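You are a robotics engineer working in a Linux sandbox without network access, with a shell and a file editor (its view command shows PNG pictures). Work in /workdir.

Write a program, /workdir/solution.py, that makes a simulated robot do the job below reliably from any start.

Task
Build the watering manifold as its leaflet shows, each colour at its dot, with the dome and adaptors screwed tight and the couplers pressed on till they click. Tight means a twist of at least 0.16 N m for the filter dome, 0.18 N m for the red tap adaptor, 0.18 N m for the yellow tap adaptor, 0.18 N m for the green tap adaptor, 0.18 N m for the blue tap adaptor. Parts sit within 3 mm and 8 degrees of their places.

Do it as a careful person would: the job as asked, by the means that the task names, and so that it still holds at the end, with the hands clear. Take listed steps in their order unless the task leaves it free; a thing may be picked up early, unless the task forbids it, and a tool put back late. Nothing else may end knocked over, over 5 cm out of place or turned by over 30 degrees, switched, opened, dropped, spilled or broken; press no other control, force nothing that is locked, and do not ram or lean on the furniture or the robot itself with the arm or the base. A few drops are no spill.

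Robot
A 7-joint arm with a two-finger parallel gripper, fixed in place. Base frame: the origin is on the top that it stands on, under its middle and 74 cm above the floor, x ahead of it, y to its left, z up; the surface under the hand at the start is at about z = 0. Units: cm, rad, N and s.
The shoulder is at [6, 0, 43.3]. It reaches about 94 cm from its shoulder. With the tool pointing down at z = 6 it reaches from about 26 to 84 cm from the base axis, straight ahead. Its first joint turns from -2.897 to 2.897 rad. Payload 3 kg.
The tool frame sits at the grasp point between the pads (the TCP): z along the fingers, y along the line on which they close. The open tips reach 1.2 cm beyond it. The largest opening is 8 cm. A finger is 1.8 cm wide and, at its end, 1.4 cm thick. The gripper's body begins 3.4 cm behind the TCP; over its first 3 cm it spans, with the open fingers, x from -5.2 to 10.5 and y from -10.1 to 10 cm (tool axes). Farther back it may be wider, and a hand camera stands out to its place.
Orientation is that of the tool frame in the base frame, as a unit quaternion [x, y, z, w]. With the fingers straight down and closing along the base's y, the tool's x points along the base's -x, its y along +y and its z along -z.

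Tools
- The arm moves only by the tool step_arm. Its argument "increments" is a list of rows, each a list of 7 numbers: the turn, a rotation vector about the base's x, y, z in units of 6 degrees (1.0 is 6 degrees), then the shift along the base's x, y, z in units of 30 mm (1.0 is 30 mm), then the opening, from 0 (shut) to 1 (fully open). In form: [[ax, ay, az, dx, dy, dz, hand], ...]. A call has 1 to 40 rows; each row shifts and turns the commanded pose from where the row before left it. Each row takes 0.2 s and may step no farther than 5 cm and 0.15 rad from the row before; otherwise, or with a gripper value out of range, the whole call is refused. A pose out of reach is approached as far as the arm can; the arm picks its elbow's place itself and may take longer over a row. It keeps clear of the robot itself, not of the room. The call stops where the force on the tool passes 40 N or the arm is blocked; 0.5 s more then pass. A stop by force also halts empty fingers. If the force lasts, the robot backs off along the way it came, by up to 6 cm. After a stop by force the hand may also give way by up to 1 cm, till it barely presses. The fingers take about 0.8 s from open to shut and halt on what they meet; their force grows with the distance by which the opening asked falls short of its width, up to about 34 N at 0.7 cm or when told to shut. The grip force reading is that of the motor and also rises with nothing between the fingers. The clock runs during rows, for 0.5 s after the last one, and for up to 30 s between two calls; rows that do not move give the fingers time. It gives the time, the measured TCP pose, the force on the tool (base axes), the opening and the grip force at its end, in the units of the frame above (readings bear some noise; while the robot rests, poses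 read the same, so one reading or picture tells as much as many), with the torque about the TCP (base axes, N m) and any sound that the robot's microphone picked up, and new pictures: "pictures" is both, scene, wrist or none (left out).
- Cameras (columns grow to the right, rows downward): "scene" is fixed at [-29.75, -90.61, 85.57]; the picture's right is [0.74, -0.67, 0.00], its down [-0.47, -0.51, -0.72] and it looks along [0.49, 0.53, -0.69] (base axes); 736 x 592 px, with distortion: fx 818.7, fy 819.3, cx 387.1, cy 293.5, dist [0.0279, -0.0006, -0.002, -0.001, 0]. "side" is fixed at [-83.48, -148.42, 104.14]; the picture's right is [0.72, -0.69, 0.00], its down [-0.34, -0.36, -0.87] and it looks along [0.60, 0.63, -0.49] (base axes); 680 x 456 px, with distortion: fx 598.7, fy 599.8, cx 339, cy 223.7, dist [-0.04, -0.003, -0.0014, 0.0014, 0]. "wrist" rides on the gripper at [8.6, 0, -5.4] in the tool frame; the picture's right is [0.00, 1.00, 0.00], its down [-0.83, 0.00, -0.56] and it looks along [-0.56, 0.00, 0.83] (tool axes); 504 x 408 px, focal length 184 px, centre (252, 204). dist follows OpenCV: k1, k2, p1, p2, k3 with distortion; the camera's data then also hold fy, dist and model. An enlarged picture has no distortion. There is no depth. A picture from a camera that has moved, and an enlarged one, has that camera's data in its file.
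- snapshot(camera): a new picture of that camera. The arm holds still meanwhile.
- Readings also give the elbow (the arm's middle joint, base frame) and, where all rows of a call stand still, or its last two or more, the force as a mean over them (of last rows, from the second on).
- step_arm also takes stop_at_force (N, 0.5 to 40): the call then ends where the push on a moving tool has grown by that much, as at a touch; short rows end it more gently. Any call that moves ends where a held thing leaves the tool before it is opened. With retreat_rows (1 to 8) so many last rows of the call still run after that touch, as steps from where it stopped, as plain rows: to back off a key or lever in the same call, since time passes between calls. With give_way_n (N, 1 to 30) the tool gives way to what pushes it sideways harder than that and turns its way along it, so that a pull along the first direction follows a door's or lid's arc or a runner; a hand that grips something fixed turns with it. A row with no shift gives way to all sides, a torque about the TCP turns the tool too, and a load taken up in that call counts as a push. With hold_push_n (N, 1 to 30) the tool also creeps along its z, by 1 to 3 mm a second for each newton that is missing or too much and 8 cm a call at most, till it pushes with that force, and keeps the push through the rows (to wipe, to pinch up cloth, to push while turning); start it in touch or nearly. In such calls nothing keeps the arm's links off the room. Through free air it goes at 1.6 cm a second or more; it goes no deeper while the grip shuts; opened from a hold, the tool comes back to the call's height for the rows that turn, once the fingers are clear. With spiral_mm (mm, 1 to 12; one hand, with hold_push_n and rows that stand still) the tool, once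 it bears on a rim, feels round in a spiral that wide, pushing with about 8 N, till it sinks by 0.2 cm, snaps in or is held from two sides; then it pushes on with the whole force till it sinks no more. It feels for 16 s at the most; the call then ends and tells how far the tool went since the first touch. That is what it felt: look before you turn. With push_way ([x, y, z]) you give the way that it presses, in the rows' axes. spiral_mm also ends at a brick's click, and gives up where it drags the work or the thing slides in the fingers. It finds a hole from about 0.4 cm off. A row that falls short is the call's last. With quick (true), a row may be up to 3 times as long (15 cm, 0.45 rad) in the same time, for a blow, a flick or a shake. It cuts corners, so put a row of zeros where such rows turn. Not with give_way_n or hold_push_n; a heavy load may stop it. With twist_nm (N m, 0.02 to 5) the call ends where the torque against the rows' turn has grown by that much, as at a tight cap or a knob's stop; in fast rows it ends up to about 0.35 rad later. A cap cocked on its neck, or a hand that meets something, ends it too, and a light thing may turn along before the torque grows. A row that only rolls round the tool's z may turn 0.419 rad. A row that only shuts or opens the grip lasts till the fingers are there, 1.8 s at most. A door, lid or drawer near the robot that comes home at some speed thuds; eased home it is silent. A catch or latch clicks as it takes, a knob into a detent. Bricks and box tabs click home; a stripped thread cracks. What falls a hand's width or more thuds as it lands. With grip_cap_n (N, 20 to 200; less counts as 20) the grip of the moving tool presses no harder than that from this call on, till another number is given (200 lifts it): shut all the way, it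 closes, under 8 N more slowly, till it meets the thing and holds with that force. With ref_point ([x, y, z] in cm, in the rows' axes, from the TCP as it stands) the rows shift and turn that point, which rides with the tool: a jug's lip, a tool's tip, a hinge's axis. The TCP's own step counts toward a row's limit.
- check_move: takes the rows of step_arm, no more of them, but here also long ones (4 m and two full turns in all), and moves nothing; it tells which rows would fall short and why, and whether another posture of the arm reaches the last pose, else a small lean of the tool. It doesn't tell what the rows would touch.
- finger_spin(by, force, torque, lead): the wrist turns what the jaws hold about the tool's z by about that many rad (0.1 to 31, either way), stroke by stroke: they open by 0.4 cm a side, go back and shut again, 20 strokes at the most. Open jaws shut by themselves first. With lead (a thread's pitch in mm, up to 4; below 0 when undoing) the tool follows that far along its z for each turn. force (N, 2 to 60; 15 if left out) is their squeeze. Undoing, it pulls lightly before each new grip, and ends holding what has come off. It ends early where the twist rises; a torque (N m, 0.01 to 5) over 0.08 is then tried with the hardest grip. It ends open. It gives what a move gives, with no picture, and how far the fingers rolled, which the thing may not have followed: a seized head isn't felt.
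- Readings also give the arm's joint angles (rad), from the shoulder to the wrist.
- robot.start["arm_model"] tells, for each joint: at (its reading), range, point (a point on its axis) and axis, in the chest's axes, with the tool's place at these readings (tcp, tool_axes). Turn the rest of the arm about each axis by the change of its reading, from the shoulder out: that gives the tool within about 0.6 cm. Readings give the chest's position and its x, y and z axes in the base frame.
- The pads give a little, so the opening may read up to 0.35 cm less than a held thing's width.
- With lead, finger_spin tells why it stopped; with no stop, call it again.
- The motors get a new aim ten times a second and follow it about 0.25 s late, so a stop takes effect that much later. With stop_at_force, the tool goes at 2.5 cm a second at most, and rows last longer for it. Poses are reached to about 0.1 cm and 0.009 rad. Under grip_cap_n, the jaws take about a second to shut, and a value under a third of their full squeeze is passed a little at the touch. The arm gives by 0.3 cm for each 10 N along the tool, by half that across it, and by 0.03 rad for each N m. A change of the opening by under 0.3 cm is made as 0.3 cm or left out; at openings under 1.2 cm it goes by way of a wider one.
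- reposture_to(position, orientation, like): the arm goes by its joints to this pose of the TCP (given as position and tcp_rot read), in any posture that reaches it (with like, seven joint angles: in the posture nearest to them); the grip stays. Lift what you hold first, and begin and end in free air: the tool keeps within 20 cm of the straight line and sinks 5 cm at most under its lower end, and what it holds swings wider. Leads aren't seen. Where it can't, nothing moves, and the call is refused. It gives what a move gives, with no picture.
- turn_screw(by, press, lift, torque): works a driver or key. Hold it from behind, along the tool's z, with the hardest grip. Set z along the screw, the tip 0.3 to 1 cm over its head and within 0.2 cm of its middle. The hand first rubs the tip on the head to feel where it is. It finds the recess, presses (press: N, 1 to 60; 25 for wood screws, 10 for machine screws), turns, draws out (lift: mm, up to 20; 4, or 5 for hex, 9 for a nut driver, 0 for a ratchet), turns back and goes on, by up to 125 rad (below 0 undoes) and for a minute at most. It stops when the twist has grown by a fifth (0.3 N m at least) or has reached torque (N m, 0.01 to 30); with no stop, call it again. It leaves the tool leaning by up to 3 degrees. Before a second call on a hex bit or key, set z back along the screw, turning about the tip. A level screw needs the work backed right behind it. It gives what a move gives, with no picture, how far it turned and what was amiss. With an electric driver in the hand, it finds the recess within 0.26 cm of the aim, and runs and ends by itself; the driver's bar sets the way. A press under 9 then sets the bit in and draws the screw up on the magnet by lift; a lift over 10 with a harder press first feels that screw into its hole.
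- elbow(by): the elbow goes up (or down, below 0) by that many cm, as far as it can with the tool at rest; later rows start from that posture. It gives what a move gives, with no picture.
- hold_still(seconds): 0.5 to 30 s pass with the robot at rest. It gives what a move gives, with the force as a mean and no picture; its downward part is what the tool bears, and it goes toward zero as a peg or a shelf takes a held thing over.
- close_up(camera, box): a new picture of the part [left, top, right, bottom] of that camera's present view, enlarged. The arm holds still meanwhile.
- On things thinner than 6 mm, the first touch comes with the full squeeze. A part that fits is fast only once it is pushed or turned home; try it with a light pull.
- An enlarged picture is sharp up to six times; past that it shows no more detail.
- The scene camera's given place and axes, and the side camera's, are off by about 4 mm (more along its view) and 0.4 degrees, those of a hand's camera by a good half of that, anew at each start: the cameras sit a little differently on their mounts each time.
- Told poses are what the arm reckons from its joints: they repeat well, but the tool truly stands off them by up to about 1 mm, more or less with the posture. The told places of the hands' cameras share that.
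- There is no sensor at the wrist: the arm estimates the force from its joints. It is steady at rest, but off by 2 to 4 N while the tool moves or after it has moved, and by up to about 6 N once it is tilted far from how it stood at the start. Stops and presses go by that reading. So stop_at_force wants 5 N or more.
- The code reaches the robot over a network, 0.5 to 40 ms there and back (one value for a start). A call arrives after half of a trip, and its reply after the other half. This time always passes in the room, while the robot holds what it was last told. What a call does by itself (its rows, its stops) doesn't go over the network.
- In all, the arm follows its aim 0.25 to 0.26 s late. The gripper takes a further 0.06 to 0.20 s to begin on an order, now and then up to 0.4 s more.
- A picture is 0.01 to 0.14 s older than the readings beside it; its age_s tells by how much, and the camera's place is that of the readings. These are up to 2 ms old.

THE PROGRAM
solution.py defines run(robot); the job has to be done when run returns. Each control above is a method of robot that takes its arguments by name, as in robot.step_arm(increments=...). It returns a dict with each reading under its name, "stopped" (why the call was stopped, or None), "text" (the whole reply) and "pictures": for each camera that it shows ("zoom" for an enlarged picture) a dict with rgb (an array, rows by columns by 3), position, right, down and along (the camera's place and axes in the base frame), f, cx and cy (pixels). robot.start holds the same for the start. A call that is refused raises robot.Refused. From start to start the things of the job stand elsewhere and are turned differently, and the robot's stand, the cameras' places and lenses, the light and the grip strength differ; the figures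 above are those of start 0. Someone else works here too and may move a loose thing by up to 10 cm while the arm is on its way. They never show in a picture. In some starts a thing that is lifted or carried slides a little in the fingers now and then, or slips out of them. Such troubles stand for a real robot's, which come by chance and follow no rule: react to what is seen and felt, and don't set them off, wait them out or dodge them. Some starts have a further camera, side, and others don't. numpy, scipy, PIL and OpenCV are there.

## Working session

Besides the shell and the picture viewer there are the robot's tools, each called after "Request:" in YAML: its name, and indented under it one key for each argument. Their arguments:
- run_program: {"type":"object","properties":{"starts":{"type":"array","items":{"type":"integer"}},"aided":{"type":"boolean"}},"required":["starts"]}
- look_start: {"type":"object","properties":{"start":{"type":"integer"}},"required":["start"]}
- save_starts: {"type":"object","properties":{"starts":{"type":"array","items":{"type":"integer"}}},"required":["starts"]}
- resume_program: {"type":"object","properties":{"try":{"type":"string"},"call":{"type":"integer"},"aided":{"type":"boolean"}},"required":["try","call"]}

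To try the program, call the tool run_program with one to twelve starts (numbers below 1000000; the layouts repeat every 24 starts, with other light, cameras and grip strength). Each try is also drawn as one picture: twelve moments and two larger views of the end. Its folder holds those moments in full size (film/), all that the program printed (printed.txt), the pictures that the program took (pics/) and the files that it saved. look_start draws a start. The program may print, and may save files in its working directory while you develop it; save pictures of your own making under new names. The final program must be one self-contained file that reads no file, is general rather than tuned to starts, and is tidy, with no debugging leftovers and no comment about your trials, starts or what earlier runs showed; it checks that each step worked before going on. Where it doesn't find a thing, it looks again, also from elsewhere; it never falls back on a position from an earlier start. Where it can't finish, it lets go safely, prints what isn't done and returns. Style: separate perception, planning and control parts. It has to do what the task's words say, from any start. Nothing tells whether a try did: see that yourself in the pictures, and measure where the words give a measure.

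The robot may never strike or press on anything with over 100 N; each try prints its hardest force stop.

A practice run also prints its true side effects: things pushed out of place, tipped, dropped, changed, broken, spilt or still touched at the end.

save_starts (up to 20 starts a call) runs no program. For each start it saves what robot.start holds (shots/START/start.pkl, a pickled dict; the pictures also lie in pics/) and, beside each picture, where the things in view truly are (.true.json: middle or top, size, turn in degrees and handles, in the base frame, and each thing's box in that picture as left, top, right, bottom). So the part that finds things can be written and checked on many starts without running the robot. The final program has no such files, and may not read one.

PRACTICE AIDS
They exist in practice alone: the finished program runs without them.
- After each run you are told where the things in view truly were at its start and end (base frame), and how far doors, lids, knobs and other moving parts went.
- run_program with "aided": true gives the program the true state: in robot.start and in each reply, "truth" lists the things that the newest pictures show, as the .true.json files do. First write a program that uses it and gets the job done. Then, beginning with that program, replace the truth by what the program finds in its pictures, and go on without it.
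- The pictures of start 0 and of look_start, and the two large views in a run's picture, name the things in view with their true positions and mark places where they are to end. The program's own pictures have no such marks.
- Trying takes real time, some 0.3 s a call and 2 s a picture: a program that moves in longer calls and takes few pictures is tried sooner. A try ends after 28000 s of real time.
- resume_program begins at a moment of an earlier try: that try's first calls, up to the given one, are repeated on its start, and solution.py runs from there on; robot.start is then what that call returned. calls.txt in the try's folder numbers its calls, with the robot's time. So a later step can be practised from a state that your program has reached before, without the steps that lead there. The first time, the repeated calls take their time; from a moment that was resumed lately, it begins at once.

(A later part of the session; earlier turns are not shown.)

```bash
cd /workdir/dev; cat src/20_view.py src/22_parts.py
```

```text
# ======================================================================================
# Perception: pictures and paints
# ======================================================================================

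HUES = {'red': 2, 'orange': 20, 'wood': 29, 'brass': 42, 'yellow': 47, 'green': 128, 'blue': -140}
HUE_SPREADS = {'red': 12, 'orange': 9, 'brass': 16, 'yellow': 12, 'green': 36, 'blue': 24}
OPPONENTS = np.array([[2 / 3, 0], [-1 / 3, 3 ** -0.5], [-1 / 3, -3 ** -0.5]], np.float32)


def ramp(value, start, end):
    return np.clip((value - start) / (end - start), 0, 1)


def lookup(image, pixels):
    """Bilinear samples of an image; nan outside it."""
    flat = np.nan_to_num(pixels.reshape(-1, 2) - 0.5, nan=-9).astype(np.float32)
    count, width = len(flat), 1024
    flat = np.vstack([flat, np.zeros((-count % width, 2), np.float32)]).reshape(-1, width, 2)
    values = cv2.remap(image, flat, None, cv2.INTER_LINEAR, borderMode=cv2.BORDER_CONSTANT, borderValue=(np.nan,) * 4)
    return values.reshape(-1, *image.shape[2:])[:count].reshape(pixels.shape[:-1] + image.shape[2:])


@dataclass
class View:
    """A picture with its camera, whose pose has x to the right, y down and z along the view."""
    rgb: np.ndarray
    camera: np.ndarray
    focal: np.ndarray
    centre: np.ndarray
    distortion: tuple = (0,) * 5
    clear_rows: float = np.inf      # farther down the hand itself is in the picture

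    @classmethod
    def of(cls, picture):
        axes = Rotation.from_matrix(np.column_stack([picture[key] for key in ('right', 'down', 'along')]))
        return cls(np.asarray(picture['rgb'], np.float32), pose(axes.as_matrix(), picture['position']),
                   np.array([picture['f'], picture.get('fy', picture['f'])], float),
                   np.array([picture['cx'], picture['cy']], float), tuple(picture.get('dist', (0,) * 5)))

    @property
    def eye(self):
        return self.camera[:3, 3]

    @property
    def size(self):
        return np.array(self.rgb.shape[1::-1])

    def project(self, points):
        local = (points - self.eye) @ self.camera[:3, :3]
        depth = np.where(local[..., 2] > 0.3 * np.linalg.norm(local, axis=-1), local[..., 2], np.nan)
        x, y = local[..., 0] / depth, local[..., 1] / depth
        if any(self.distortion):
            k1, k2, p1, p2, k3 = self.distortion
            r2 = np.minimum(x * x + y * y, 3.0)
            gain = 1 + r2 * (k1 + r2 * (k2 + r2 * k3))
            x, y = (x * gain + 2 * p1 * x * y + p2 * (r2 + 2 * x * x),
                    y * gain + 2 * p2 * x * y + p1 * (r2 + 2 * y * y))
        return np.stack([x, y], axis=-1) * self.focal + self.centre

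    def rays(self, pixels):
        """Directions through pixels of a view without distortion."""
        slopes = (pixels - self.centre) / self.focal
        return np.concatenate([slopes, np.ones_like(slopes[..., :1])], axis=-1) @ self.camera[:3, :3].T

    @property
    def pixels(self):
        return np.stack(np.meshgrid(*[np.arange(count) + 0.5 for count in self.size]), axis=-1)

    def exposed_like(self, wide):
        """This enlarged view at the exposure of a wide one from the same place, which fills in its clipped lights."""
        other = np.nan_to_num(lookup(wide.rgb, wide.project(self.eye + self.rays(self.pixels))))
        sound = (self.rgb < 235) & (other > 20)
        gain = np.median(self.rgb[sound] / other[sound]) if sound.any() else 1.0
        return replace(self, rgb=np.maximum(self.rgb / gain, ramp(self.rgb, 235, 250) * other).astype(np.float32))

    def on_level(self, pixels, level):
        rays = self.rays(pixels)
        return self.eye + rays * ((level - self.eye[2]) / np.minimum(rays[..., 2:], -1e-6))

    def shows(self, points, border=2):
        pixels = self.project(points)
        return ((pixels > border) & (pixels < np.minimum(self.size, (np.inf, self.clear_rows)) - border)).all(axis=-1)

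    def colours(self, points):
        return np.where(self.shows(points, 1)[..., None], lookup(self.rgb, self.project(points)), np.nan)

    def patch(self, target, radius, scale):
        """The surroundings of a point, as a camera turned straight at it sees them at `scale` px a cm."""
        size = 2 * int(radius * scale)
        distance = np.linalg.norm(target - self.eye)
        patch = View(np.empty((size, size, 3)), axis_pose(self.eye, target - self.eye), np.full(2, scale * distance),
                     np.full(2, size / 2))
        coarser = self.focal[0] / ((target - self.eye) @ self.camera[:3, 2]) / scale
        rgb = cv2.GaussianBlur(self.rgb, (0, 0), 0.5 * coarser) if coarser > 1 else self.rgb
        patch.rgb = lookup(rgb, self.project(self.eye + patch.rays(patch.pixels)))
        return patch


class Tints:
    """Lightness, saturation and hue of colours, measured against the grey of the bench."""

    def __init__(self, rgb, grey):
        relative = np.nan_to_num(rgb / grey, nan=1.0)
        self.light = relative.mean(axis=-1)
        headroom = 255 / np.max(grey, axis=-1) - 1
        self.whiteness = (self.light - 1) / np.clip(0.7 * headroom, 0.06, 0.3)
        chroma = relative @ OPPONENTS / np.maximum(self.light, 0.2)[..., None]
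        self.saturation = np.linalg.norm(chroma, axis=-1)
        self.hue = np.degrees(np.arctan2(chroma[..., 1], chroma[..., 0]))

    def near_hue(self, hue, tolerance):
        return ramp(np.abs((self.hue - hue + 180) % 360 - 180), 1.5 * tolerance, 0.75 * tolerance)

    def vivid(self, paint, tolerance=None):
        return ramp(self.saturation, 0.16, 0.32) * self.near_hue(HUES[paint], tolerance or HUE_SPREADS[paint])


def usual_grey(rgb):
    """The median of the dull colours among these."""
    rgb = rgb.reshape(-1, 3)
    rgb = rgb[np.isfinite(rgb[:, 0])]
    dull = np.ptp(rgb, axis=1) < 0.4 * rgb.max(axis=1)
    return np.median(rgb[dull], axis=0) + 1 if dull.sum() > 20 else np.full(3, 128.0)


def level_grid(frame, low, high, step, level):
    xs, ys = (np.arange(a, b, step) for a, b in zip(low, high))
    return carry(frame, np.stack([*np.meshgrid(xs, ys), np.full((len(ys), len(xs)), level)], axis=-1))


def blobs(mask, least):
    """The connected pieces of a mask that have at least so many pixels, as masks."""
    count, labels, stats, _ = cv2.connectedComponentsWithStats(mask.astype(np.uint8))
    return [labels == label for label in range(1, count) if stats[label, cv2.CC_STAT_AREA] >= least]


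def hidden(eye, points, solids):
    """Which points lie behind or inside one of the solids, seen from the eye."""
    result = np.zeros(np.broadcast_shapes(np.shape(eye), points.shape)[:-1], bool)
    for solid in solids:
        result |= solid.cuts(eye, points)
    return result


# ======================================================================================
# Perception: manifold, leaflet and block
# ======================================================================================

def manifold_match(view, grey, frames, colours):
    """How much a view looks like the manifold at each of these frames, from 0 to 1."""
    def tints(points):
        return Tints(view.colours(carry(frames, points)), grey)

    def share(points, evidence):
        return np.where(view.shows(carry(frames, points)), evidence, 0.4).mean(axis=-1)

    def dark(points):
        plate = tints(points)
        return ramp(plate.light / lit_bench, 0.8, 0.65) * (plate.saturation < 0.3)

    around = tints([(x, y, 0) for x in np.linspace(-20, 20, 7) for y in (-8, 8)]).light
    lit_bench = np.percentile(around, 75, axis=-1, keepdims=True)
    pipe = [(x, 0, 4.5) for x in np.arange(-10.0, 16.0)]
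    plate = [(x, y, PLATE_TOP) for x in np.linspace(-16.5, 16.5, 16) for y in (-4.2, 4.2)]
    dots = np.max([tints(DOTS).vivid(colour, 18) * [known in (colour, None) for known in colours]
                   for colour in COLOURS], axis=0) * np.maximum(dark(DOTS - 2.2 * X), dark(DOTS + 2.2 * X))
    brass = ramp(share(pipe, tints(pipe).vivid('brass')), 0, 0.25)
    return share(DOTS, dots) ** 2 * brass * share(plate, dark(plate))


def find_manifold(views, colours=(None,) * len(DOTS)):
    """The manifold's rough frame, from a row of dots in any of the views, or None."""
    step = 0.25
    grid = level_grid(pose(), (-70, -95), (95, 95), step, PLATE_TOP)
    best, best_match = None, 0.36
    for view in views:
        rgb = view.colours(grid)
        grey = usual_grey(rgb)
        tints = Tints(rgb, grey)
        spots = [grid[blob].mean(axis=0) for colour in COLOURS
                 for blob in blobs(tints.vivid(colour, 18) > 0.5, 1.0 / step ** 2) if blob.sum() < 9 / step ** 2]
        frames = []
        for a, b in product(spots, spots):
            gaps = np.linalg.norm(b - a) / OUTLET_SPACING
            if 1 <= round(gaps) <= 3 and abs(gaps / round(gaps) - 1) < 0.1:
                row = flat_pose(*(a + b)[:2] / 2, np.arctan2(b[1] - a[1], b[0] - a[0]))
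                frames += [row @ flat_pose(-x - round(gaps) * OUTLET_SPACING / 2, -DOTS[0, 1], 0)
                           for x in OUTLET_X[:-round(gaps)]]
        if frames:
            matches = manifold_match(view, grey, np.array(frames), colours)
            if matches.max() > best_match:
                best, best_match = frames[matches.argmax()], matches.max()
    return best


def find_dots(view, manifold, reach):
    """The dots that a view shows whole, each within reach of its place: (number, colour, pixel)."""
    step, found = 0.04, []
    for number, dot in enumerate(DOTS):
        span = DOT_RADIUS + reach + 0.3
        grid = level_grid(manifold, dot[:2] - span, dot[:2] + span, step, PLATE_TOP)
        rgb = view.colours(grid)
        tints = Tints(rgb, usual_grey(rgb) * 2)
        for colour in COLOURS:
            for blob in blobs(tints.vivid(colour, 18) > 0.5, 2.5 / step ** 2):
                disc = dot_disc(np.nan_to_num(rgb), grid, grid[blob].mean(axis=0), step)
                if disc is not None and view.shows(disc + ring(DOT_RADIUS + 0.2, 0, 8)).all():
                    found.append((number, colour, view.project(disc)))
    return found


def dot_disc(rgb, grid, guess, step):
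    """The middle of the disc about a guess, cut out halfway between its colour and the plate's."""
    distance = np.linalg.norm(grid - guess, axis=-1)
    inner = np.median(rgb[distance < 0.6 * DOT_RADIUS], axis=0)
    outer = np.median(rgb[np.abs(distance - DOT_RADIUS - 0.3) < 0.08], axis=0)
    share = (rgb - outer) @ (inner - outer) / max(np.sum((inner - outer) ** 2), 1.0)
    points = grid[(share > 0.5) & (distance < DOT_RADIUS + 0.3)]
    if abs(np.sqrt(len(points) / np.pi) * step - DOT_RADIUS) > 0.13:
        return None
    spread = np.sqrt(np.linalg.eigvalsh(np.cov(points[:, :2].T)))
    return points.mean(axis=0) if spread[1] < 1.1 * spread[0] and spread[1] < 0.58 * DOT_RADIUS else None


def dot_misfit(view, camera, dot, pixel):
    """By how many cm a dot is seen beside its place, if the view was taken from this pose."""
    return (replace(view, camera=camera).project(dot) - pixel) * np.linalg.norm(dot - view.eye) / view.focal


def fit_within(leeway, misfits):
    """The unknowns, each thought to be within its leeway of zero, with the least misfits; and the largest misfit."""
    leeway = np.array(leeway, float)
    best = least_squares(lambda x: np.r_[np.ravel(misfits(x)) / 0.01, x / leeway], 0 * leeway, x_scale=leeway,
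                         loss='soft_l1', f_scale=2.0).x
    return best, np.abs(misfits(best)).max()


def fit_manifold(manifold, view, sightings):
    """The manifold's frame that explains a view's dots, given as (number, pixel); and the largest misfit."""
    def frame(x):
        return flat_pose(*manifold[:2, 3], yaw_of(manifold)) @ pose(spin(Z, x[3]), x[:3])

    best, misfit = fit_within([5, 5, 0.05, 0.1], lambda x: [
        dot_misfit(view, view.camera, carry(frame(x), DOTS[number]), pixel) for number, pixel in sightings])
    return frame(best), misfit


def fit_camera_error(manifold, views, sightings):
    """The manifold's frame and the error in the hand camera's told pose, and the largest misfit.

    Each view has its sightings of dots, as (number, pixel), and may be a little off its told place."""
    def frames(x):
        return manifold @ flat_pose(*x[:3]), pose(Rotation.from_rotvec(x[3:6]).as_matrix(), x[6:9])

    def misfits(x):
        frame, error = frames(x)
        return [dot_misfit(view, shifted(view.camera @ error, offset), carry(frame, DOTS[number]), pixel)
                for view, seen, offset in zip(views, sightings, x[9:].reshape(-1, 3)) for number, pixel in seen]

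    best, misfit = fit_within([5, 5, 0.2] + [0.004] * 3 + [0.25] * 3 + [0.04] * 3 * len(views), misfits)
    return *frames(best), misfit


def find_bench(views, manifold):
    """The bench's frame, from the outline of the leaflet, which is lighter than it and stands behind the manifold."""
    if manifold[:3, 1] @ manifold[:3, 3] < 0:
        manifold = manifold @ flat_pose(0, 0, np.pi)
    half, along = LEAFLET_WIDTH / 2, np.linspace(0.04, 0.96, 9)
    outline = np.array([((2 * t - 1) * half, y, 0) for y in (0, LEAFLET_HEIGHT) for t in along]
                       + [(x, t * LEAFLET_HEIGHT, 0) for x in (-half, half) for t in along])
    inward = np.repeat([Y, -Y, X, -X], len(along), axis=0)
    front = carry(manifold, [(x, y, 0) for x in range(-24, 25, 2) for y in (-12, -10, -8)])
    bench = manifold @ flat_pose(0, 8.5, 0)
    for spans, steps, gap in (((12, 4.5, 0.2), (1, 0.75, 0.025), 0.8), ((1.2, 1.2, 0.03), (0.3, 0.3, 0.01), 0.5)):
        offsets = np.array(list(product(*(np.arange(-s, s + 1e-6, d) for s, d in zip(spans, steps)))))
        frames = np.array([bench @ flat_pose(*offset) for offset in offsets])
        total = -np.sum((offsets / (12, 5, 0.25)) ** 2, axis=1)
        for view in views:
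            inside, outside = (np.maximum(view.colours(carry(leaflet_face(frames), outline + side * gap * inward)),
                                          usual_grey(view.colours(front)))[..., 1] for side in (0.8, -1.2))
            total += np.nansum(np.clip((inside - outside) / (inside + outside), -0.15, 0.15), axis=1)
        bench = frames[total.argmax()]
    return bench


# ======================================================================================
# Perception: the parts
# ======================================================================================

@cache
def material(shape):
    """A raster over (height, radius), 50 cells a cm, of what lies well inside a shape."""
    mirrored = np.vstack([shape.profile, shape.profile[::-1] * (-1, 1)])
    raster = np.zeros((int(shape.length * 50) + 51, 400), np.uint8)
    cv2.fillPoly(raster, [np.round(mirrored * 50 + (200, 25)).astype(np.int32)], 1)
    return cv2.erode(raster, np.ones((5, 5), np.uint8))[:, 200:] > 0


class Sketch:
    """What an eye sees of a shape at a pose: points along its edges and spread over its faces."""

    AROUND = 36

    def __init__(self, shape, frame, eye, occluders=()):
< truncated lines 305-326 >
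...y(axis=1) & ~hidden(carry(self.frame, self.eye), carry(self.frame, points),
                                                            self.occluders)

    def edges(self):
        """Points, directions and weighted lengths of the visible edges, in the part's frame."""
        corners = np.arange(1, len(self.runs))
        points = self.turned(self.shape.profile[corners, None], self.angles)
        below, above = self.facing(points, corners - 1) > 0, self.facing(points, corners) > 0
        paints = np.array([corner[2] for corner in self.shape.outline])
        bend = 1 - np.sum(self.normals[corners - 1] * self.normals[corners], axis=1)
        plain = np.where(paints[corners - 1] != paints[corners], 1.0, 0.45 * np.minimum(bend, 1))
        weights = np.where(below ^ above, 1.0, (below & above) * plain[:, None])
        weights = weights * self.shape.profile[corners, :1] * 2 * np.pi / self.AROUND
        directions = np.broadcast_to(self.turned(X[:2], self.angles + np.pi / 2), points.shape)
        pieces = [(points[weights > 0], directions[weights > 0], weights[weights > 0]), *self.flanks()]
        points, directions, weights = map(np.concatenate, zip(*pieces))
        seen = self.in_sight(points)
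        slant = np.linalg.norm(np.cross(directions, unit(self.eye - points)), axis=-1)
        return points[seen], directions[seen], (weights * slant)[seen]

    def flanks(self):
        """The lines along which the round faces turn away from the eye."""
        for start, run, normal in zip(self.shape.profile, self.runs, self.normals):
            grazing = (start @ normal - normal[1] * self.eye[2]) / (normal[0] * np.hypot(*self.eye[:2]) + 1e-9)
            if normal[0] > 0.1 and abs(grazing) < 1:
                spots, share = self.along_face(start, run, 0.25)
                for angle in self.bearing + np.arccos(grazing) * np.array([-1, 1]):
                    yield (self.turned(spots, angle), np.tile(unit(self.turned(run, angle)), (len(spots), 1)),
                           np.full(len(spots), share))

    @staticmethod
    def along_face(start, run, spacing):
        count = int(np.linalg.norm(run) / spacing) + 1
        return start + (np.arange(count)[:, None] + 0.5) / count * run, np.linalg.norm(run) / count

    def faces(self):
        """Points, paints and apparent areas on the visible faces, in the part's frame."""
        strips = [self.along_face(start, run, 0.6) for start, run in zip(self.shape.profile, self.runs)]
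        bands = [(face, spot, share) for face, (spots, share) in enumerate(strips) for spot in spots]
        faces, spots, shares = map(np.array, zip(*bands))
        points = self.turned(spots[:, None], self.angles)
        areas = self.facing(points, faces) * (spots[:, 0] * shares)[:, None] * 2 * np.pi / self.AROUND
        paints = np.repeat([PAINTS.index(self.shape.outline[face][2]) for face in faces], self.AROUND)
        upward = (self.turned(self.normals[faces, None], self.angles) @ self.frame[2, :3]).ravel()
        points, areas = points.reshape(-1, 3), areas.ravel()
        white = np.flatnonzero(paints == PAINTS.index('white'))
        paints[white[self.in_shade(points[white]) | (upward[white] < 0.6)]] = PAINTS.index('grey')
        seen = np.flatnonzero(areas > 0)
        seen = seen[self.in_sight(points[seen])]
        return points[seen], paints[seen], areas[seen]

    def in_shade(self, points):
        points = carry(self.frame, points)
        return hidden(points + 6 * Z, points, self.occluders if len(points) else ())


PAINTS = ('own', 'orange', 'black', 'white', 'light', 'pale', 'grey', 'dim')


def paint_evidence(tints, colour):
    """For each paint, how much each pixel speaks for it rather than for the bench: -1 to 1."""
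    vivid = ramp(tints.saturation, 0.2, 0.35)
    bright = ramp(tints.whiteness, 0, 1) * (1 - vivid)
    bluish = ramp(tints.saturation, 0.015, 0.04) * tints.near_hue(-150, 40)
    own = tints.vivid(colour) if colour else 0 * vivid
    return np.array([2 * own - 1,
                     1.5 * tints.vivid('orange') - 0.5,
                     1.5 * ramp(tints.light, 0.7, 0.45) * (1 - vivid) - 0.5,
                     1.3 * bright - 0.3 - 0.7 * vivid,
                     0.5 * bright - vivid,
                     ramp(tints.whiteness, 0, 0.7) * (1 - vivid) * (1 + 0.5 * bluish) - 0.5,
                     -vivid,
                     0 * vivid], np.float32)


class Fitter:
    """Finds the pose of a part in a small piece of a view."""

    BINS = 8
    EDGE_WORTH = 0.6

    def __init__(self, view, target, radius, scale, grey=None, occluders=()):
        self.patch = view.patch(target, radius, scale)
        self.scale, self.occluders = scale, list(occluders)
        self.grey = self.bench_grey() if grey is None else grey
        self.tints = Tints(self.patch.rgb, self.grey)
        smooth = cv2.GaussianBlur(np.log(self.patch.rgb / self.grey + 0.25), (0, 0), 1.0)
        self.slopes = [np.nan_to_num(cv2.Sobel(smooth, -1, dx, 1 - dx, scale=1 / 8)) for dx in (1, 0)]

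    def bench_grey(self):
        bare = ~hidden(self.patch.eye, self.patch.on_level(self.patch.pixels[::4, ::4], 0.05), self.occluders)
        return usual_grey(self.patch.rgb[::4, ::4][bare] if bare.mean() > 0.15 else self.patch.rgb)

    def contrast(self, slopes, normals):
        """How plain an edge with these normals is, from 0 to 1."""
        across = np.linalg.norm(slopes[0] * normals[..., :1] + slopes[1] * normals[..., 1:], axis=-1)
        along = np.linalg.norm(slopes[1] * normals[..., :1] - slopes[0] * normals[..., 1:], axis=-1)
        return np.maximum(across - 0.7 * along, 0)

    @cached_property
    def edge_evidence(self):
        angles = np.arange(self.BINS) * np.pi / self.BINS
        contrast = np.array([self.contrast(self.slopes, np.array([np.cos(a), np.sin(a)], np.float32)) for a in angles])
        return np.array([cv2.dilate(layer / (layer + 0.04), np.ones((2, 2))) for layer in contrast]) - 0.3

    def edge_pixels(self, sketch):
        points, directions, weights = sketch.edges()
        pixels = self.patch.project(carry(sketch.frame, points))
        ahead = unit(self.patch.project(carry(sketch.frame, points + 0.01 * directions)) - pixels)
        return points, pixels, ahead[:, ::-1] * (1, -1), weights

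    def agreement(self, shape, frame, evidence, shifts=np.zeros((1, 2), int)):
        """The evidence for a pose under each shift in pixels, and the most that there could be."""
        def gather(layers, which, pixels, weights):
            places = np.clip(np.nan_to_num(pixels).astype(int) + shifts[:, None], 0, self.patch.size[0] - 1)
            return layers[which, places[..., 1], places[..., 0]] @ weights

        sketch = Sketch(shape, frame, self.patch.eye, self.occluders)
        points, paints, areas = sketch.faces()
        _, pixels, normals, weights = self.edge_pixels(sketch)
        bins = np.round(np.arctan2(normals[:, 1], normals[:, 0]) * self.BINS / np.pi).astype(int) % self.BINS
        total = (gather(evidence, paints, self.patch.project(carry(frame, points)), areas)
                 + self.EDGE_WORTH * gather(self.edge_evidence, bins, pixels, weights))
        most = areas @ np.array([1, 1, 1, 1, 0.5, 1, 0, 0])[paints] + self.EDGE_WORTH * 0.6 * weights.sum()
        return total, most + 0.2

    def refine(self, shape, frame, freedoms, reaches=(0.3, 0.2, 0.12, 0.08)):
        """Draw a pose onto the picture's edges. A freedom is a shift and a turn about the part's middle."""
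        freedoms = np.array(freedoms, float)
        for reach in reaches:
            points, pixels, normals, weights = self.edge_pixels(Sketch(shape, frame, self.patch.eye, self.occluders))
            if len(points) < 12:
                break
            gaps, plainness = self.nearest_edges(pixels, normals, reach)
            middle, points = carry(frame, shape.middle), carry(frame, points)
            moved = points + 0.01 * (freedoms[:, None, :3] + np.cross(freedoms[:, None, 3:], points - middle))
            rates = np.sum((self.patch.project(moved) - pixels) * normals, axis=-1).T / (0.01 * self.scale)
            change = np.zeros(len(freedoms))
            for spread in (reach, reach / 2, reach / 3):
                trust = weights * plainness / (1 + ((gaps - rates @ change) / spread) ** 2) ** 2
                change = np.linalg.solve(rates.T * trust @ rates + 0.004 * np.eye(len(change)), rates.T * trust @ gaps)
            shift, turn = np.split(change @ freedoms, 2)
            frame = pose(Rotation.from_rotvec(turn).as_matrix(), middle + shift) @ shifted(frame, -middle)
        return frame

    def nearest_edges(self, pixels, normals, reach):
        """How far along each normal the likeliest edge lies, in cm, and how plain it is."""
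        offsets = np.linspace(-reach, reach, 2 * int(reach * self.scale) + 5)
        places = pixels[:, None] + offsets[:, None] * self.scale * normals[:, None]
        contrast = np.nan_to_num(self.contrast([lookup(slope, places) for slope in self.slopes], normals[:, None]))
        before, middle, after = contrast[:, :-2], contrast[:, 1:-1], contrast[:, 2:]
        worth = (middle >= np.maximum(before, after)) * middle / (middle + 0.04) * np.exp(-(offsets[1:-1] / reach) ** 2)
        best = np.arange(len(pixels)), worth.argmax(axis=1)
        between = (after[best] - before[best]) / (2 * (2 * middle[best] - before[best] - after[best]) + 1e-9)
        return offsets[1:-1][best[1]] + np.clip(between, -0.5, 0.5) * (offsets[1] - offsets[0]), worth[best]

    def on_edges(self, shape, frame, reach):
        """How well the edges of a shape at a pose lie on those of the picture, from 0 to 1."""
        _, pixels, normals, weights = self.edge_pixels(Sketch(shape, frame, self.patch.eye, self.occluders))
        return weights @ self.nearest_edges(pixels, normals, reach)[1] / (weights.sum() + 1) if len(weights) else 0.0

    def candidates(self, shape, colour, frames, reach, keep):
        """The best of these poses, each with the best shift across the view: (evidence, pose, shift in px)."""
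        steps = np.arange(-int(reach * self.scale), int(reach * self.scale) + 1, max(int(0.14 * self.scale), 1))
        shifts = np.array(list(product(steps, steps)))
        evidence, found = paint_evidence(self.tints, colour), []
        for frame in frames:
            total, _ = self.agreement(shape, frame, evidence, shifts)
            found.append((total.max(), frame, shifts[total.argmax()]))
        return sorted(found, key=lambda candidate: -candidate[0])[:keep]

    def moved(self, shape, frame, pixel):
        """A pose shifted on its level till the part's middle is seen at a pixel."""
        middle = carry(frame, shape.middle)
        return shifted(frame, self.patch.on_level(pixel, middle[2]) - middle)

    def judge(self, shape, colour, frame):
        total, most = self.agreement(shape, frame, paint_evidence(self.tints, colour))
        return total[0], Part(shape, colour, frame, total[0] / (most + 0.1 * shape.length * shape.radius))


# Freedoms of a fit, each a shift and a turn.
ON_BENCH = np.array([(1, 0, 0, 0, 0, 0), (0, 1, 0, 0, 0, 0), (0, 0, 0, 0, 0, 0.5)])
HEADINGS = np.radians(np.arange(0, 360, 15))


def in_the_way(eye, target, radius, solids):
    """Those of the solids that may hide something within a radius of the target."""
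    line = np.linspace(eye, target, 30)
    return [solid for solid in solids if (solid.distance(line) < np.linspace(1, radius + 1, 30)).any()]


def identify(view, target, stances, colour, solids, likely_axis=Z):
    """The part that best explains what is near the line of sight to a target.

    It is in one of the stances, each a shape, the tilt of its axis in degrees and the level that it rests on."""
    def worth(candidate):
        evidence, part = candidate
        return evidence + 0.12 * abs(evidence) * (angle_between(part.axis, likely_axis) < 0.4)

    occluders = in_the_way(view.eye, target, 6.0, solids)
    rough = Fitter(view, target, 7.0, 14, occluders=occluders)
    found = []
    for shape, group in groupby(stances, key=lambda stance: stance[0]):
        frames = [rough.moved(shape, shape.resting(target, np.radians(tilt), heading, level), rough.patch.centre)
                  for _, tilt, level in group for heading in (HEADINGS if tilt % 180 else [0])]
        for _, frame, shift in rough.candidates(shape, colour, frames, 1.2 + 0.3 * shape.length, 6):
            frame = rough.moved(shape, frame, rough.patch.centre + shift)
            found.append(rough.judge(shape, colour, rough.refine(shape, frame, ON_BENCH, (0.35, 0.2))))
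    fine = Fitter(view, target, 7.0, 28, rough.grey, occluders)
    return max((fine.judge(part.shape, colour, fine.refine(part.shape, part.pose, ON_BENCH, (0.2, 0.12, 0.08)))
                for _, part in sorted(found, key=worth)[-4:]), key=worth)[1]


def fit_in_hand(view, tool, held, opening, grey):
    """A held part, given and returned in the tool's frame; changed only if it has plainly slid or turned."""
    def best_fit(pitches, slides, freedoms):
        starts = [tool @ pose(spin(Y, pitch), slide * Z) @ held.pose for pitch, slide in product(pitches, slides)]
        starts.sort(key=lambda start: -fitter.on_edges(shape, start, 0.15))
        frames = [fitter.refine(shape, start, freedoms, (0.15, 0.1, 0.08)) for start in starts[:3]]
        return max((replace(held, pose=inverse(tool) @ frame, match=fitter.on_edges(shape, frame, 0.08))
                    for frame in frames), key=lambda part: part.match)

    shape, middle = held.shape, carry(tool, held.middle)
    fitter = Fitter(view, middle, shape.length / 2 + 3, 36, grey, hand_solids(tool, opening))
    _, closing, along = tool[:3, :3].T
    sliding, slides = np.r_[along, 0, 0, 0], np.linspace(-0.6, 1.6, 12)
    turning = 0.3 * np.r_[np.cross(carry(tool, PAD_CENTRE * Z) - middle, closing), closing]
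    unmoved, slid = best_fit([0], [0], [sliding]), best_fit([0], slides, [sliding])
    turned = best_fit(np.linspace(-0.4, 0.4, 5), slides, [sliding, turning])
    if angle_between(turned.axis, held.axis) > 0.14 and turned.match > max(0.5, slid.match + 0.12):
        return turned
    if abs(slid.middle[2] - held.middle[2]) > 0.3 and slid.match > max(0.4, unmoved.match + 0.08):
        return slid
    return replace(held, match=unmoved.match)


def fit_on_seat(view, part, solids, grey):
    """A part that should sit on its seat, at the height at which it is seen."""
    shape = part.shape
    fitter = Fitter(view, part.middle, shape.length / 2 + 3, 36, grey, in_the_way(view.eye, part.middle, 4, solids))
    starts = [shifted(part.pose, height * Z) for height in np.arange(-0.3, 2.4, 0.15)]
    freedoms = np.diag([0.1, 0.1, 1, 0, 0, 0])[:3]
    return max((fitter.judge(shape, part.colour, fitter.refine(shape, start, freedoms, (0.15, 0.1, 0.08)))
                for _, start, _ in fitter.candidates(shape, part.colour, starts, 0, 3)),
               key=lambda candidate: candidate[0])[1]
```

```bash
cd /workdir/dev; cat src/23_stock.py src/24_eyes.py src/30_arm.py src/31_paths.py
```

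```text
# ======================================================================================
# Perception: taking stock of the bench, and the cameras
# ======================================================================================

@dataclass
class Spot:
    """Something seen on the bench, with the shapes and the colour that it may have."""
    place: np.ndarray
    shapes: tuple
    colour: str = None


class Overview:
    """A wide view of the hand camera, laid flat on the bench."""

    STEP = 0.2
    LEVEL = 1.6
    BORDER = 2.5

    def __init__(self, view, world):
        self.view, self.world = view, world
        middle = carry(inverse(world.bench), view.eye)[:2]
        span = min(1.5 * view.eye[2], 50)
        low = np.maximum(middle - span, np.array([-BENCH_HALF_WIDTH, BENCH_FRONT]) + self.BORDER)
        high = np.minimum(middle + span, np.array([BENCH_HALF_WIDTH, BENCH_BACK]) - self.BORDER)
        self.grid = level_grid(world.bench, low, high, self.STEP, self.LEVEL)
        self.clear = self.sees(self.grid)
        rgb = np.where(self.clear[..., None], view.colours(self.grid), np.nan)
        self.tints = Tints(rgb, self.background(rgb))

    def sees(self, points):
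        """Whether points are in the picture, sharp enough, and not behind anything that is known to be there."""
        world, offset = self.world, points - self.view.eye
        distance = np.linalg.norm(offset, axis=-1)
        seen = self.view.shows(points, 5) & (distance < 54) & (-offset[..., 2] > 0.6 * distance)
        print_on_plate = [post(world.manifold, DOT_RADIUS, 0, self.LEVEL, *dot[:2]) for dot in DOTS]
        print_on_plate.append(box(world.manifold, (-16.7, -4.7, 0), (-10.3, -3.3, self.LEVEL)))
        masks = [replace(solid, margin=solid.margin + 0.4)
                 for solid in world.pipework() + print_on_plate + [world.leaflet()] + BODY]
        masks.append(box(world.bench, (-LEAFLET_WIDTH / 2 - 1, -1, 0), (LEAFLET_WIDTH / 2 + 1, BENCH_BACK, 2)))
        seen[seen] = ~hidden(self.view.eye, points[seen], masks)
        return seen

    def background(self, rgb):
        """The bench's own grey at each place, which changes slowly with the light."""
        coarse = rgb[::4, ::4].copy()
        coarse[self.world.plate().distance(self.grid[::4, ::4]) < 1.5] = np.nan
        coarse = np.where(np.isnan(coarse), usual_grey(coarse), coarse)
        smooth = cv2.blur(cv2.medianBlur(coarse.astype(np.uint8), 25).astype(np.float32), (7, 7))
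        return cv2.resize(smooth, rgb.shape[1::-1]) + 1

    @cached_property
    def wood(self):
        tints = self.tints
        mask = (tints.near_hue(HUES['wood'], 9) > 0.5) & (tints.saturation > 0.12) & (tints.saturation < 0.55)
        return max(blobs(mask, 20 / self.STEP ** 2), key=np.sum, default=None)

    def block(self):
        """A box round the wooden block and whether all of it is in view, or None."""
        if self.wood is None:
            return None
        middle, size, degrees = cv2.minAreaRect(self.grid[self.wood][:, :2].astype(np.float32))
        half = np.array(size) / 2
        whole = self.clear[cv2.dilate(self.wood.astype(np.uint8), np.ones((5, 5))) > 0].all()
        return box(flat_pose(*middle, np.radians(degrees)), (*-half, 0), (*half, BLOCK_HEIGHT)), whole

    def spots(self):
        """The places where something stands out from the bench, the surest kinds first."""
        tints = self.tints
        off_wood = True if self.wood is None else cv2.dilate(self.wood.astype(np.uint8), np.ones((7, 7))) == 0
        kinds = [(tints.vivid(colour) > 0.5, 0.6, (ADAPTOR, COUPLER), colour) for colour in COLOURS]
        white = (tints.whiteness > 0.66) & (tints.saturation < 0.17)
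        orange = (tints.near_hue(HUES['orange'], 9) > 0.5) & (tints.saturation > 0.17) & off_wood
        kinds += [(white, 0.8, (INSERT, SCREEN, DOME), None), (orange, 0.4, (SCREEN,), None)]
        return [Spot(self.grid[blob].mean(axis=0), shapes, colour) for mask, least, shapes, colour in kinds
                for blob in blobs(mask & self.clear, least / self.STEP ** 2)
                if blob.sum() < 70 / self.STEP ** 2 and (INSERT not in shapes or self.stands_out(blob))]

    def stands_out(self, blob):
        """Whether a blob is lighter than the bench on nearly all sides."""
        near, far = (cv2.dilate(blob.astype(np.uint8), np.ones((size, size))) > 0 for size in (5, 11))
        inside, around = self.tints.whiteness[blob], self.tints.whiteness[far & ~near & self.clear]
        return len(around) > 0.5 * np.sum(far & ~near) and inside.mean() > np.percentile(around, 75) + 0.45

    def explains(self, part, spot):
        beyond = spot.place + 2 * unit(spot.place - self.view.eye)
        return spot.colour in (None, part.colour) and hidden(self.view.eye, beyond, part.solids(0.5))


class Eyes:
    """Takes the pictures, and makes up for the error in the hand camera's told pose."""

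    FINGER_ROW = 0.61

    def __init__(self, robot, tool):
        self.robot = robot
        self.lens = View.of(robot.start['pictures']['wrist'])
        self.lens.clear_rows = self.FINGER_ROW * self.lens.size[1]
        self.mount = inverse(tool) @ self.lens.camera
        self.error = pose()
        self.latest = self.lens

    def expected(self, tool):
        """The hand camera's view from a pose of the tool, without a fresh picture."""
        return replace(self.lens, camera=tool @ self.mount @ self.error)

    def fixed(self):
        return [View.of(self.robot.snapshot(camera=name)['pictures'][name])
                for name in self.robot.start['pictures'] if name != 'wrist']

    def wide(self):
        view = View.of(self.robot.snapshot(camera='wrist')['pictures']['wrist'])
        self.latest = replace(view, camera=view.camera @ self.error, clear_rows=self.lens.clear_rows)
        return self.latest

    def close(self, tool, target, radius):
        """An enlarged picture of what lies within a radius of the target."""
        lens = self.expected(tool)
        pixels = lens.project(carry(axis_pose(target, target - lens.eye), ring(radius, 0, 12)))
        low, high = np.nanmin(pixels, axis=0), np.nanmax(pixels, axis=0)
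        half = np.clip(np.max((high - low) / lens.size), 1 / 6, 1) * lens.size / 2
        middle = np.clip((low + high) / 2, half, lens.size - half)
        reply = self.robot.close_up(camera='wrist', box=np.r_[middle - half, middle + half].tolist())
        view = View.of(reply['pictures']['zoom'])
        view.camera = view.camera @ self.error
        same_place = np.allclose(self.latest.camera, view.camera, atol=0.01)
        return view.exposed_like(self.latest if same_place else self.wide())


# ======================================================================================
# Planning: the arm's kinematics and what it may touch
# ======================================================================================

SHOULDER = np.array([6.0, 0.0, 43.3])
UPPER_ARM = np.array([8.25, 0.0, 31.6])
FOREARM = np.array([-8.25, 0.0, 38.4])
WRIST_TO_TCP = np.array([-8.8, 0.0, 20.7])
JOINT_AXES = (Z, Y, Z, Y, Z, Y, Z)
FULL_OPENING = 8.0

# Spheres that cover the links: (link, joint they are measured from, offset, radius).
LINK_SPHERES = (
    [(2, 0, (0, 0, z), 6.5) for z in (12, 19, 26)]
    + [(2, 1, (0, y, 0), 6.5) for y in (-5, 5)]
    + [(4, 2, (0, 0, z), 6.2) for z in (-31, -25, -19)]
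    + [(4, 2, (0, y, z), 4.2) for y in (-6, 6) for z in (-14, -8)]
    + [(5, 2, (0, y, 0), 5.2) for y in (-6, 0, 6)]
    + [(5, 2, (-8.8, 0, z), 4.8) for z in (-4, 0, 4, 7.5)]
    + [(5, 2, (-4.4, y, 0), 4.5) for y in (-2, 2)])
LINK_RADII = np.array([sphere[3] for sphere in LINK_SPHERES])
OUTER_LINKS = np.array([sphere[1] == 2 and sphere[2][2] > -15 for sphere in LINK_SPHERES])

STAND = [box(pose(), (-19.8, -13.3, 6.8), (14.5, 22.2, 10.0)),
         post(pose(), 12.5, 0.0, 7.0),
         post(pose(), 4.0, 10.0, 150.0, x=-16.0, y=18.0)]
TRUNK = [box(pose(), (-10.0, -9.5, 10.0), (8.0, 9.5, 22.0)),
         post(pose(), 7.3, 10.0, 32.0, x=SHOULDER[0]),
         post(pose(), 11.5, 33.0, 50.0, x=SHOULDER[0])]
BODY = STAND + TRUNK
YOKE = box(pose(), (0, -5.5, 0), (0, 5.5, 0), margin=9.8)   # about the shoulder; it turns with the first joint


def forward(joints):
    """The links' rotations, the places of shoulder, elbow and wrist, and the tool's pose."""
    joints = np.asarray(joints, float)
    rotations = [spin(Z, joints[..., 0])]
    for i in range(1, 7):
        rotations.append(rotations[-1] @ spin(JOINT_AXES[i], joints[..., i]))
    elbow = SHOULDER + rotations[2] @ UPPER_ARM
    wrist = elbow + rotations[3] @ FOREARM
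    return rotations, (SHOULDER, elbow, wrist), pose(rotations[6], wrist + rotations[5] @ WRIST_TO_TCP)


def tool_pose(joints):
    return forward(joints)[2]


def postures(tools, rolls):
    """Joint angles for n tool poses and m angles of the last joint: (n, 4 m, 7), nan where none."""
    last = np.broadcast_to(rolls, (len(tools), np.shape(rolls)[-1]))
    link6 = tools[:, None, :3, :3] @ spin(Z, -last)
    reach = tools[:, None, :3, 3] - link6 @ WRIST_TO_TCP - SHOULDER
    upper, fore = np.linalg.norm(UPPER_ARM), np.linalg.norm(FOREARM)
    kink = np.arctan2(UPPER_ARM[0], UPPER_ARM[2]) - np.arctan2(FOREARM[0], FOREARM[2])
    in6 = np.einsum('nmij,nmi->nmj', link6, reach)
    found = []
    with np.errstate(invalid='ignore'):
        q4 = kink + np.arccos((np.sum(reach ** 2, axis=-1) - upper ** 2 - fore ** 2) / (2 * upper * fore))
        in4 = spin(Y, -q4) @ UPPER_ARM + FOREARM
        swing = np.arccos(in4[..., 2] / np.hypot(in6[..., 0], in6[..., 2]))
    for side in (1, -1):
        q6 = wrapped(side * swing - np.arctan2(in6[..., 0], in6[..., 2]))
        in5 = (spin(Y, q6) @ in6[..., None])[..., 0]
        q5 = wrapped(np.arctan2(0, in4[..., 0]) - np.arctan2(in5[..., 1], in5[..., 0]))
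        link3 = link6 @ spin(Y, -q6) @ spin(Z, -q5) @ spin(Y, -q4)
        for lean in (1, -1):
            q1 = np.arctan2(lean * link3[..., 1, 2], lean * link3[..., 0, 2])
            q2 = lean * np.arccos(np.clip(link3[..., 2, 2], -1, 1))
            q3 = np.arctan2(lean * link3[..., 2, 1], -lean * link3[..., 2, 0])
            found.append(np.stack([q1, q2, q3, q4, q5, q6, last], axis=-1))
    return np.concatenate(found, axis=1)


def lattice(low, high, step):
    """Points on the faces of a box."""
    axes = [np.linspace(a, b, max(2, int(np.ceil((b - a) / step)) + 1)) for a, b in zip(low, high)]
    points = np.array(list(product(*axes)))
    return points[(np.isclose(points, low) | np.isclose(points, high)).any(axis=1)]


@cache
def hand_pieces(opening):
    """The two fingers, the palm, and the fittings and camera beside it, as point sets in the tool frame."""
    tip = lattice((-0.95, 0, -0.55), (0.95, 1.45, 1.2), 0.9)
    shank = [lattice((-1.0, y, z), (1.0, y + 0.8, z), 1.0) for y, z in ((1.2, -1.4), (1.8, -2.3), (1.8, -3.2))]
    finger = np.vstack([tip, *shank]) + (0, opening / 2, 0)
    palm = np.vstack([lattice((-1.9, -10.1, -3.4), (1.9, 10.1, -3.4), 1.05)]
                     + [lattice((-x, -10.2, z), (x, 10.2, z), 1.9) for x, z in ((2.25, -5.5), (2.55, -8), (2.85, -11))])
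    camera = carry(pose(spin(Y, -0.6), (9.3, 0, -6.65)), lattice((-1.3,) * 3, (1.3,) * 3, 1.3))
    return [finger, finger * (1, -1, 1), palm, camera,
            lattice((-5.2, -2.0, -8.3), (-2.9, 2.0, -4.5), 1.35),
            np.linspace((3.0, 0, -9.0), (8.0, 0, -6.8), 5),
            lattice((-3.5, -9.0, -15.0), (3.5, 10.4, -11.5), 3.3)]


def clearance(points, solids, radii=0.0):
    """The least distance from each of n point clouds (n, m, 3) to the solids."""
    least = np.full(len(points), np.inf)
    middle = points.mean(axis=1)
    spread = np.max(np.linalg.norm(points - middle[:, None], axis=-1) + radii, axis=1)
    for solid in solids:
        near = solid.distance(middle) - spread < np.minimum(least, 6.0)
        if near.any():
            least[near] = np.minimum(least[near], (solid.distance(points[near]) - radii).min(axis=1))
    return np.minimum(least, 6.0)


def cramped(room, enough=2.0):
    """What it costs to have so little room."""
    return 3 * np.square(1 - np.minimum(room, enough) / enough)


def hand_clearance(tools, opening, solids):
    """The least distance from the hand to the solids, for a stack of tool poses of any shape."""
    flat = tools.reshape(-1, 4, 4)
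    gaps = [clearance(carry(flat, piece), solids) for piece in hand_pieces(opening)]
    return np.min(gaps, axis=0).reshape(tools.shape[:-2])


def hand_solids(tool, opening):
    """The fingers and the palm, as things that hide what lies behind them."""
    fingers = [((-0.95, 0, -0.55), (0.95, 1.45, 1.2)), ((-1.05, 0.3, -3.4), (1.05, 2.6, -0.55))]
    return [box(tool, (-2.0, -10.2, -6.0), (2.0, 10.2, -3.4))] + [
        box(tool @ pose(spin(Z, side)) @ pose(position=(0, opening / 2, 0)), low, high, margin=0.05)
        for side in (0, np.pi) for low, high in fingers]


def link_centres(joints):
    rotations, anchors, _ = forward(joints)
    return np.stack([anchors[joint] + rotations[link] @ np.array(offset, float)
                     for link, joint, offset, _ in LINK_SPHERES], axis=-2)


def arm_clearance(joints, solids):
    centres = link_centres(joints)
    outer, radii = centres[:, OUTER_LINKS], LINK_RADII[OUTER_LINKS]
    return np.min([clearance(centres, solids + STAND + [BENCH_TOP], LINK_RADII), clearance(outer, TRUNK, radii),
                   clearance((outer - SHOULDER) @ spin(Z, joints[:, 0]), [YOKE], radii)], axis=0)


class Kinematics:
    """Chooses postures for tool poses and finds free ways between postures."""

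    LIMIT_MARGIN = 0.07
    ARM_MARGIN = 1.0

    def __init__(self, arm_model):
        self.low, self.high = np.array(arm_model['range'], float).T

    def strain(self, joints):
        """How awkward a posture is; infinite beyond the joints' ends."""
        room = np.minimum(joints - self.low, self.high - joints) - self.LIMIT_MARGIN
        cost = (np.sum(np.square(np.maximum(0.35 - room, 0) / 0.28), axis=-1)
                + 0.25 * joints[..., 2] ** 2 + 0.3 * joints[..., 4] ** 2
                + 6 * np.maximum(-0.45 - joints[..., 1], 0) + 2 * np.maximum(0.9 - joints[..., 3], 0))
        with np.errstate(invalid='ignore'):
            return np.where((room > 0).all(axis=-1) & (joints[..., 3] > 0.62), cost, np.inf)

    def solve(self, strokes, solids, near=None, pull=0.15, roll=0.0):
        """The best postures along each stroke of tool poses (n, k, 4, 4), and their cost.

        They leave the last joint room to roll on by `roll`."""
        count, length = strokes.shape[:2]
        rolls = np.arange(self.low[6], self.high[6] - roll, 0.06)
        joints = postures(strokes.reshape(-1, 4, 4), rolls).reshape(count, length, 4 * len(rolls), 7).swapaxes(1, 2)
        cost = self.strain(joints).max(axis=2)
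        if length > 1:
            cost = cost + 3 * np.maximum(np.abs(np.diff(joints, axis=2)).max(axis=(2, 3)) - 0.35, 0)
        if near is not None:
            cost = cost + pull * np.linalg.norm(joints[:, :, 0] - near, axis=-1)
        cost = np.nan_to_num(cost, nan=np.inf, posinf=np.inf)
        best, best_cost = np.zeros((count, length, 7)), np.full(count, np.inf)
        for choice in np.argsort(cost, axis=1).T[:24:2]:
            rows = np.flatnonzero(cost[np.arange(count), choice] < best_cost)
            if not len(rows):
                break
            tried = joints[rows, choice[rows]]
            room = arm_clearance(tried.reshape(-1, 7), solids).reshape(-1, length).min(axis=1)
            total = cost[rows, choice[rows]] + np.where(room > self.ARM_MARGIN, 1.5 * cramped(room, 5.5), np.inf)
            better = total < best_cost[rows]
            best[rows[better]], best_cost[rows[better]] = tried[better], total[better]
        return best, best_cost

    def leg_is_free(self, start, goal, solids, layer, opening, load):
        """Whether the straight way between two postures keeps clear, easing off near its ends."""
        joints = np.linspace(start, goal, int(np.abs(goal - start).max() / 0.03) + 3)
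        tools = tool_pose(joints)
        from_start, to_goal = (np.linalg.norm(tools[:, :3, 3] - end[:3, 3], axis=1) for end in tools[[0, -1]])

        def keeps(gap, wanted, rise=0.15):
            eased = np.minimum(gap[0] + rise * from_start, gap[-1] + rise * to_goal) - 0.25
            return (gap >= np.minimum(wanted, eased)).all()

        return (keeps(hand_clearance(tools, opening, [layer]), 1.0, 0.05) and keeps(arm_clearance(joints, solids), 1.5)
                and keeps(hand_clearance(tools, opening, solids + BODY), 2.0)
                and (load is None or keeps(clearance(carry(tools, load), solids + BODY + [layer]), 2.0)))

    def raised(self, joints, height, solids, inward=0.0):
        """A posture near the given one with the tool at a height, and drawn in towards the shoulder."""
        tool = tool_pose(joints)
        outward = (tool[:3, 3] - SHOULDER) * (1, 1, 0)
        radius = np.linalg.norm(outward)
        goal = shifted(tool, max(height - tool[2, 3], 0) * Z + inward * (38 - radius) * unit(outward))
        return self.nearest(joints, goal, solids)

    def nearest(self, joints, tool, solids):
        """A posture for a pose of the tool, near the given one; or None."""
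        found, cost = self.solve(tool[None, None], solids, near=joints, pull=3.0)
        return found[0, 0] if np.isfinite(cost[0]) else None

    def way(self, start, goal, solids, layer, opening, load=None):
        """Postures that lead from start to goal, as low as the things on the bench allow; or None."""
        def free(a, b):
            return self.leg_is_free(a, b, solids, layer, opening, load)

        def roomy(joints):
            return (joints is not None and np.isfinite(self.strain(joints))
                    and hand_clearance(tool_pose(joints), opening, solids + BODY + [layer]) > 1.0
                    and arm_clearance(joints[None], solids)[0] > self.ARM_MARGIN)

        if free(start, goal):
            return [goal]
        trees = [[start]], [[goal]]
        for side, via in self.vias(start, goal, solids):
            if not roomy(via):
                continue
            branches = sorted(trees[side], key=lambda branch: self.length(branch + [via]))
            branch = next((branch + [via] for branch in branches[:5] if free(branch[-1], via)), None)
            if branch is None:
                continue
            trees[side].append(branch)
            for way in sorted((branch + other[::-1] for other in trees[1 - side]), key=self.length)[:5]:
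                if free(via, way[len(branch)]):
                    return way[::1 - 2 * side][1:]
        return None

    def vias(self, start, goal, solids):
        """Postures to go by, each with the end (0 or 1) that it is tried from: above the ends, then anywhere."""
        for height, inward in product((6.5, 8, 10, 13, 16, 21, 27, 34, 42), (0.0, 0.6)):
            yield from enumerate(self.raised(end, height, solids, inward) for end in (start, goal))
            yield 0, self.raised((start + goal) / 2, height, solids, inward)
        chance = np.random.default_rng(0)
        for count in range(400):
            via = start + chance.uniform(-0.1, 1.1, 7) * (goal - start) + chance.normal(0, 0.15 + count / 800, 7)
            yield count % 2, via

    @staticmethod
    def length(way):
        return np.linalg.norm(np.diff(way, axis=0), axis=1).sum()
```

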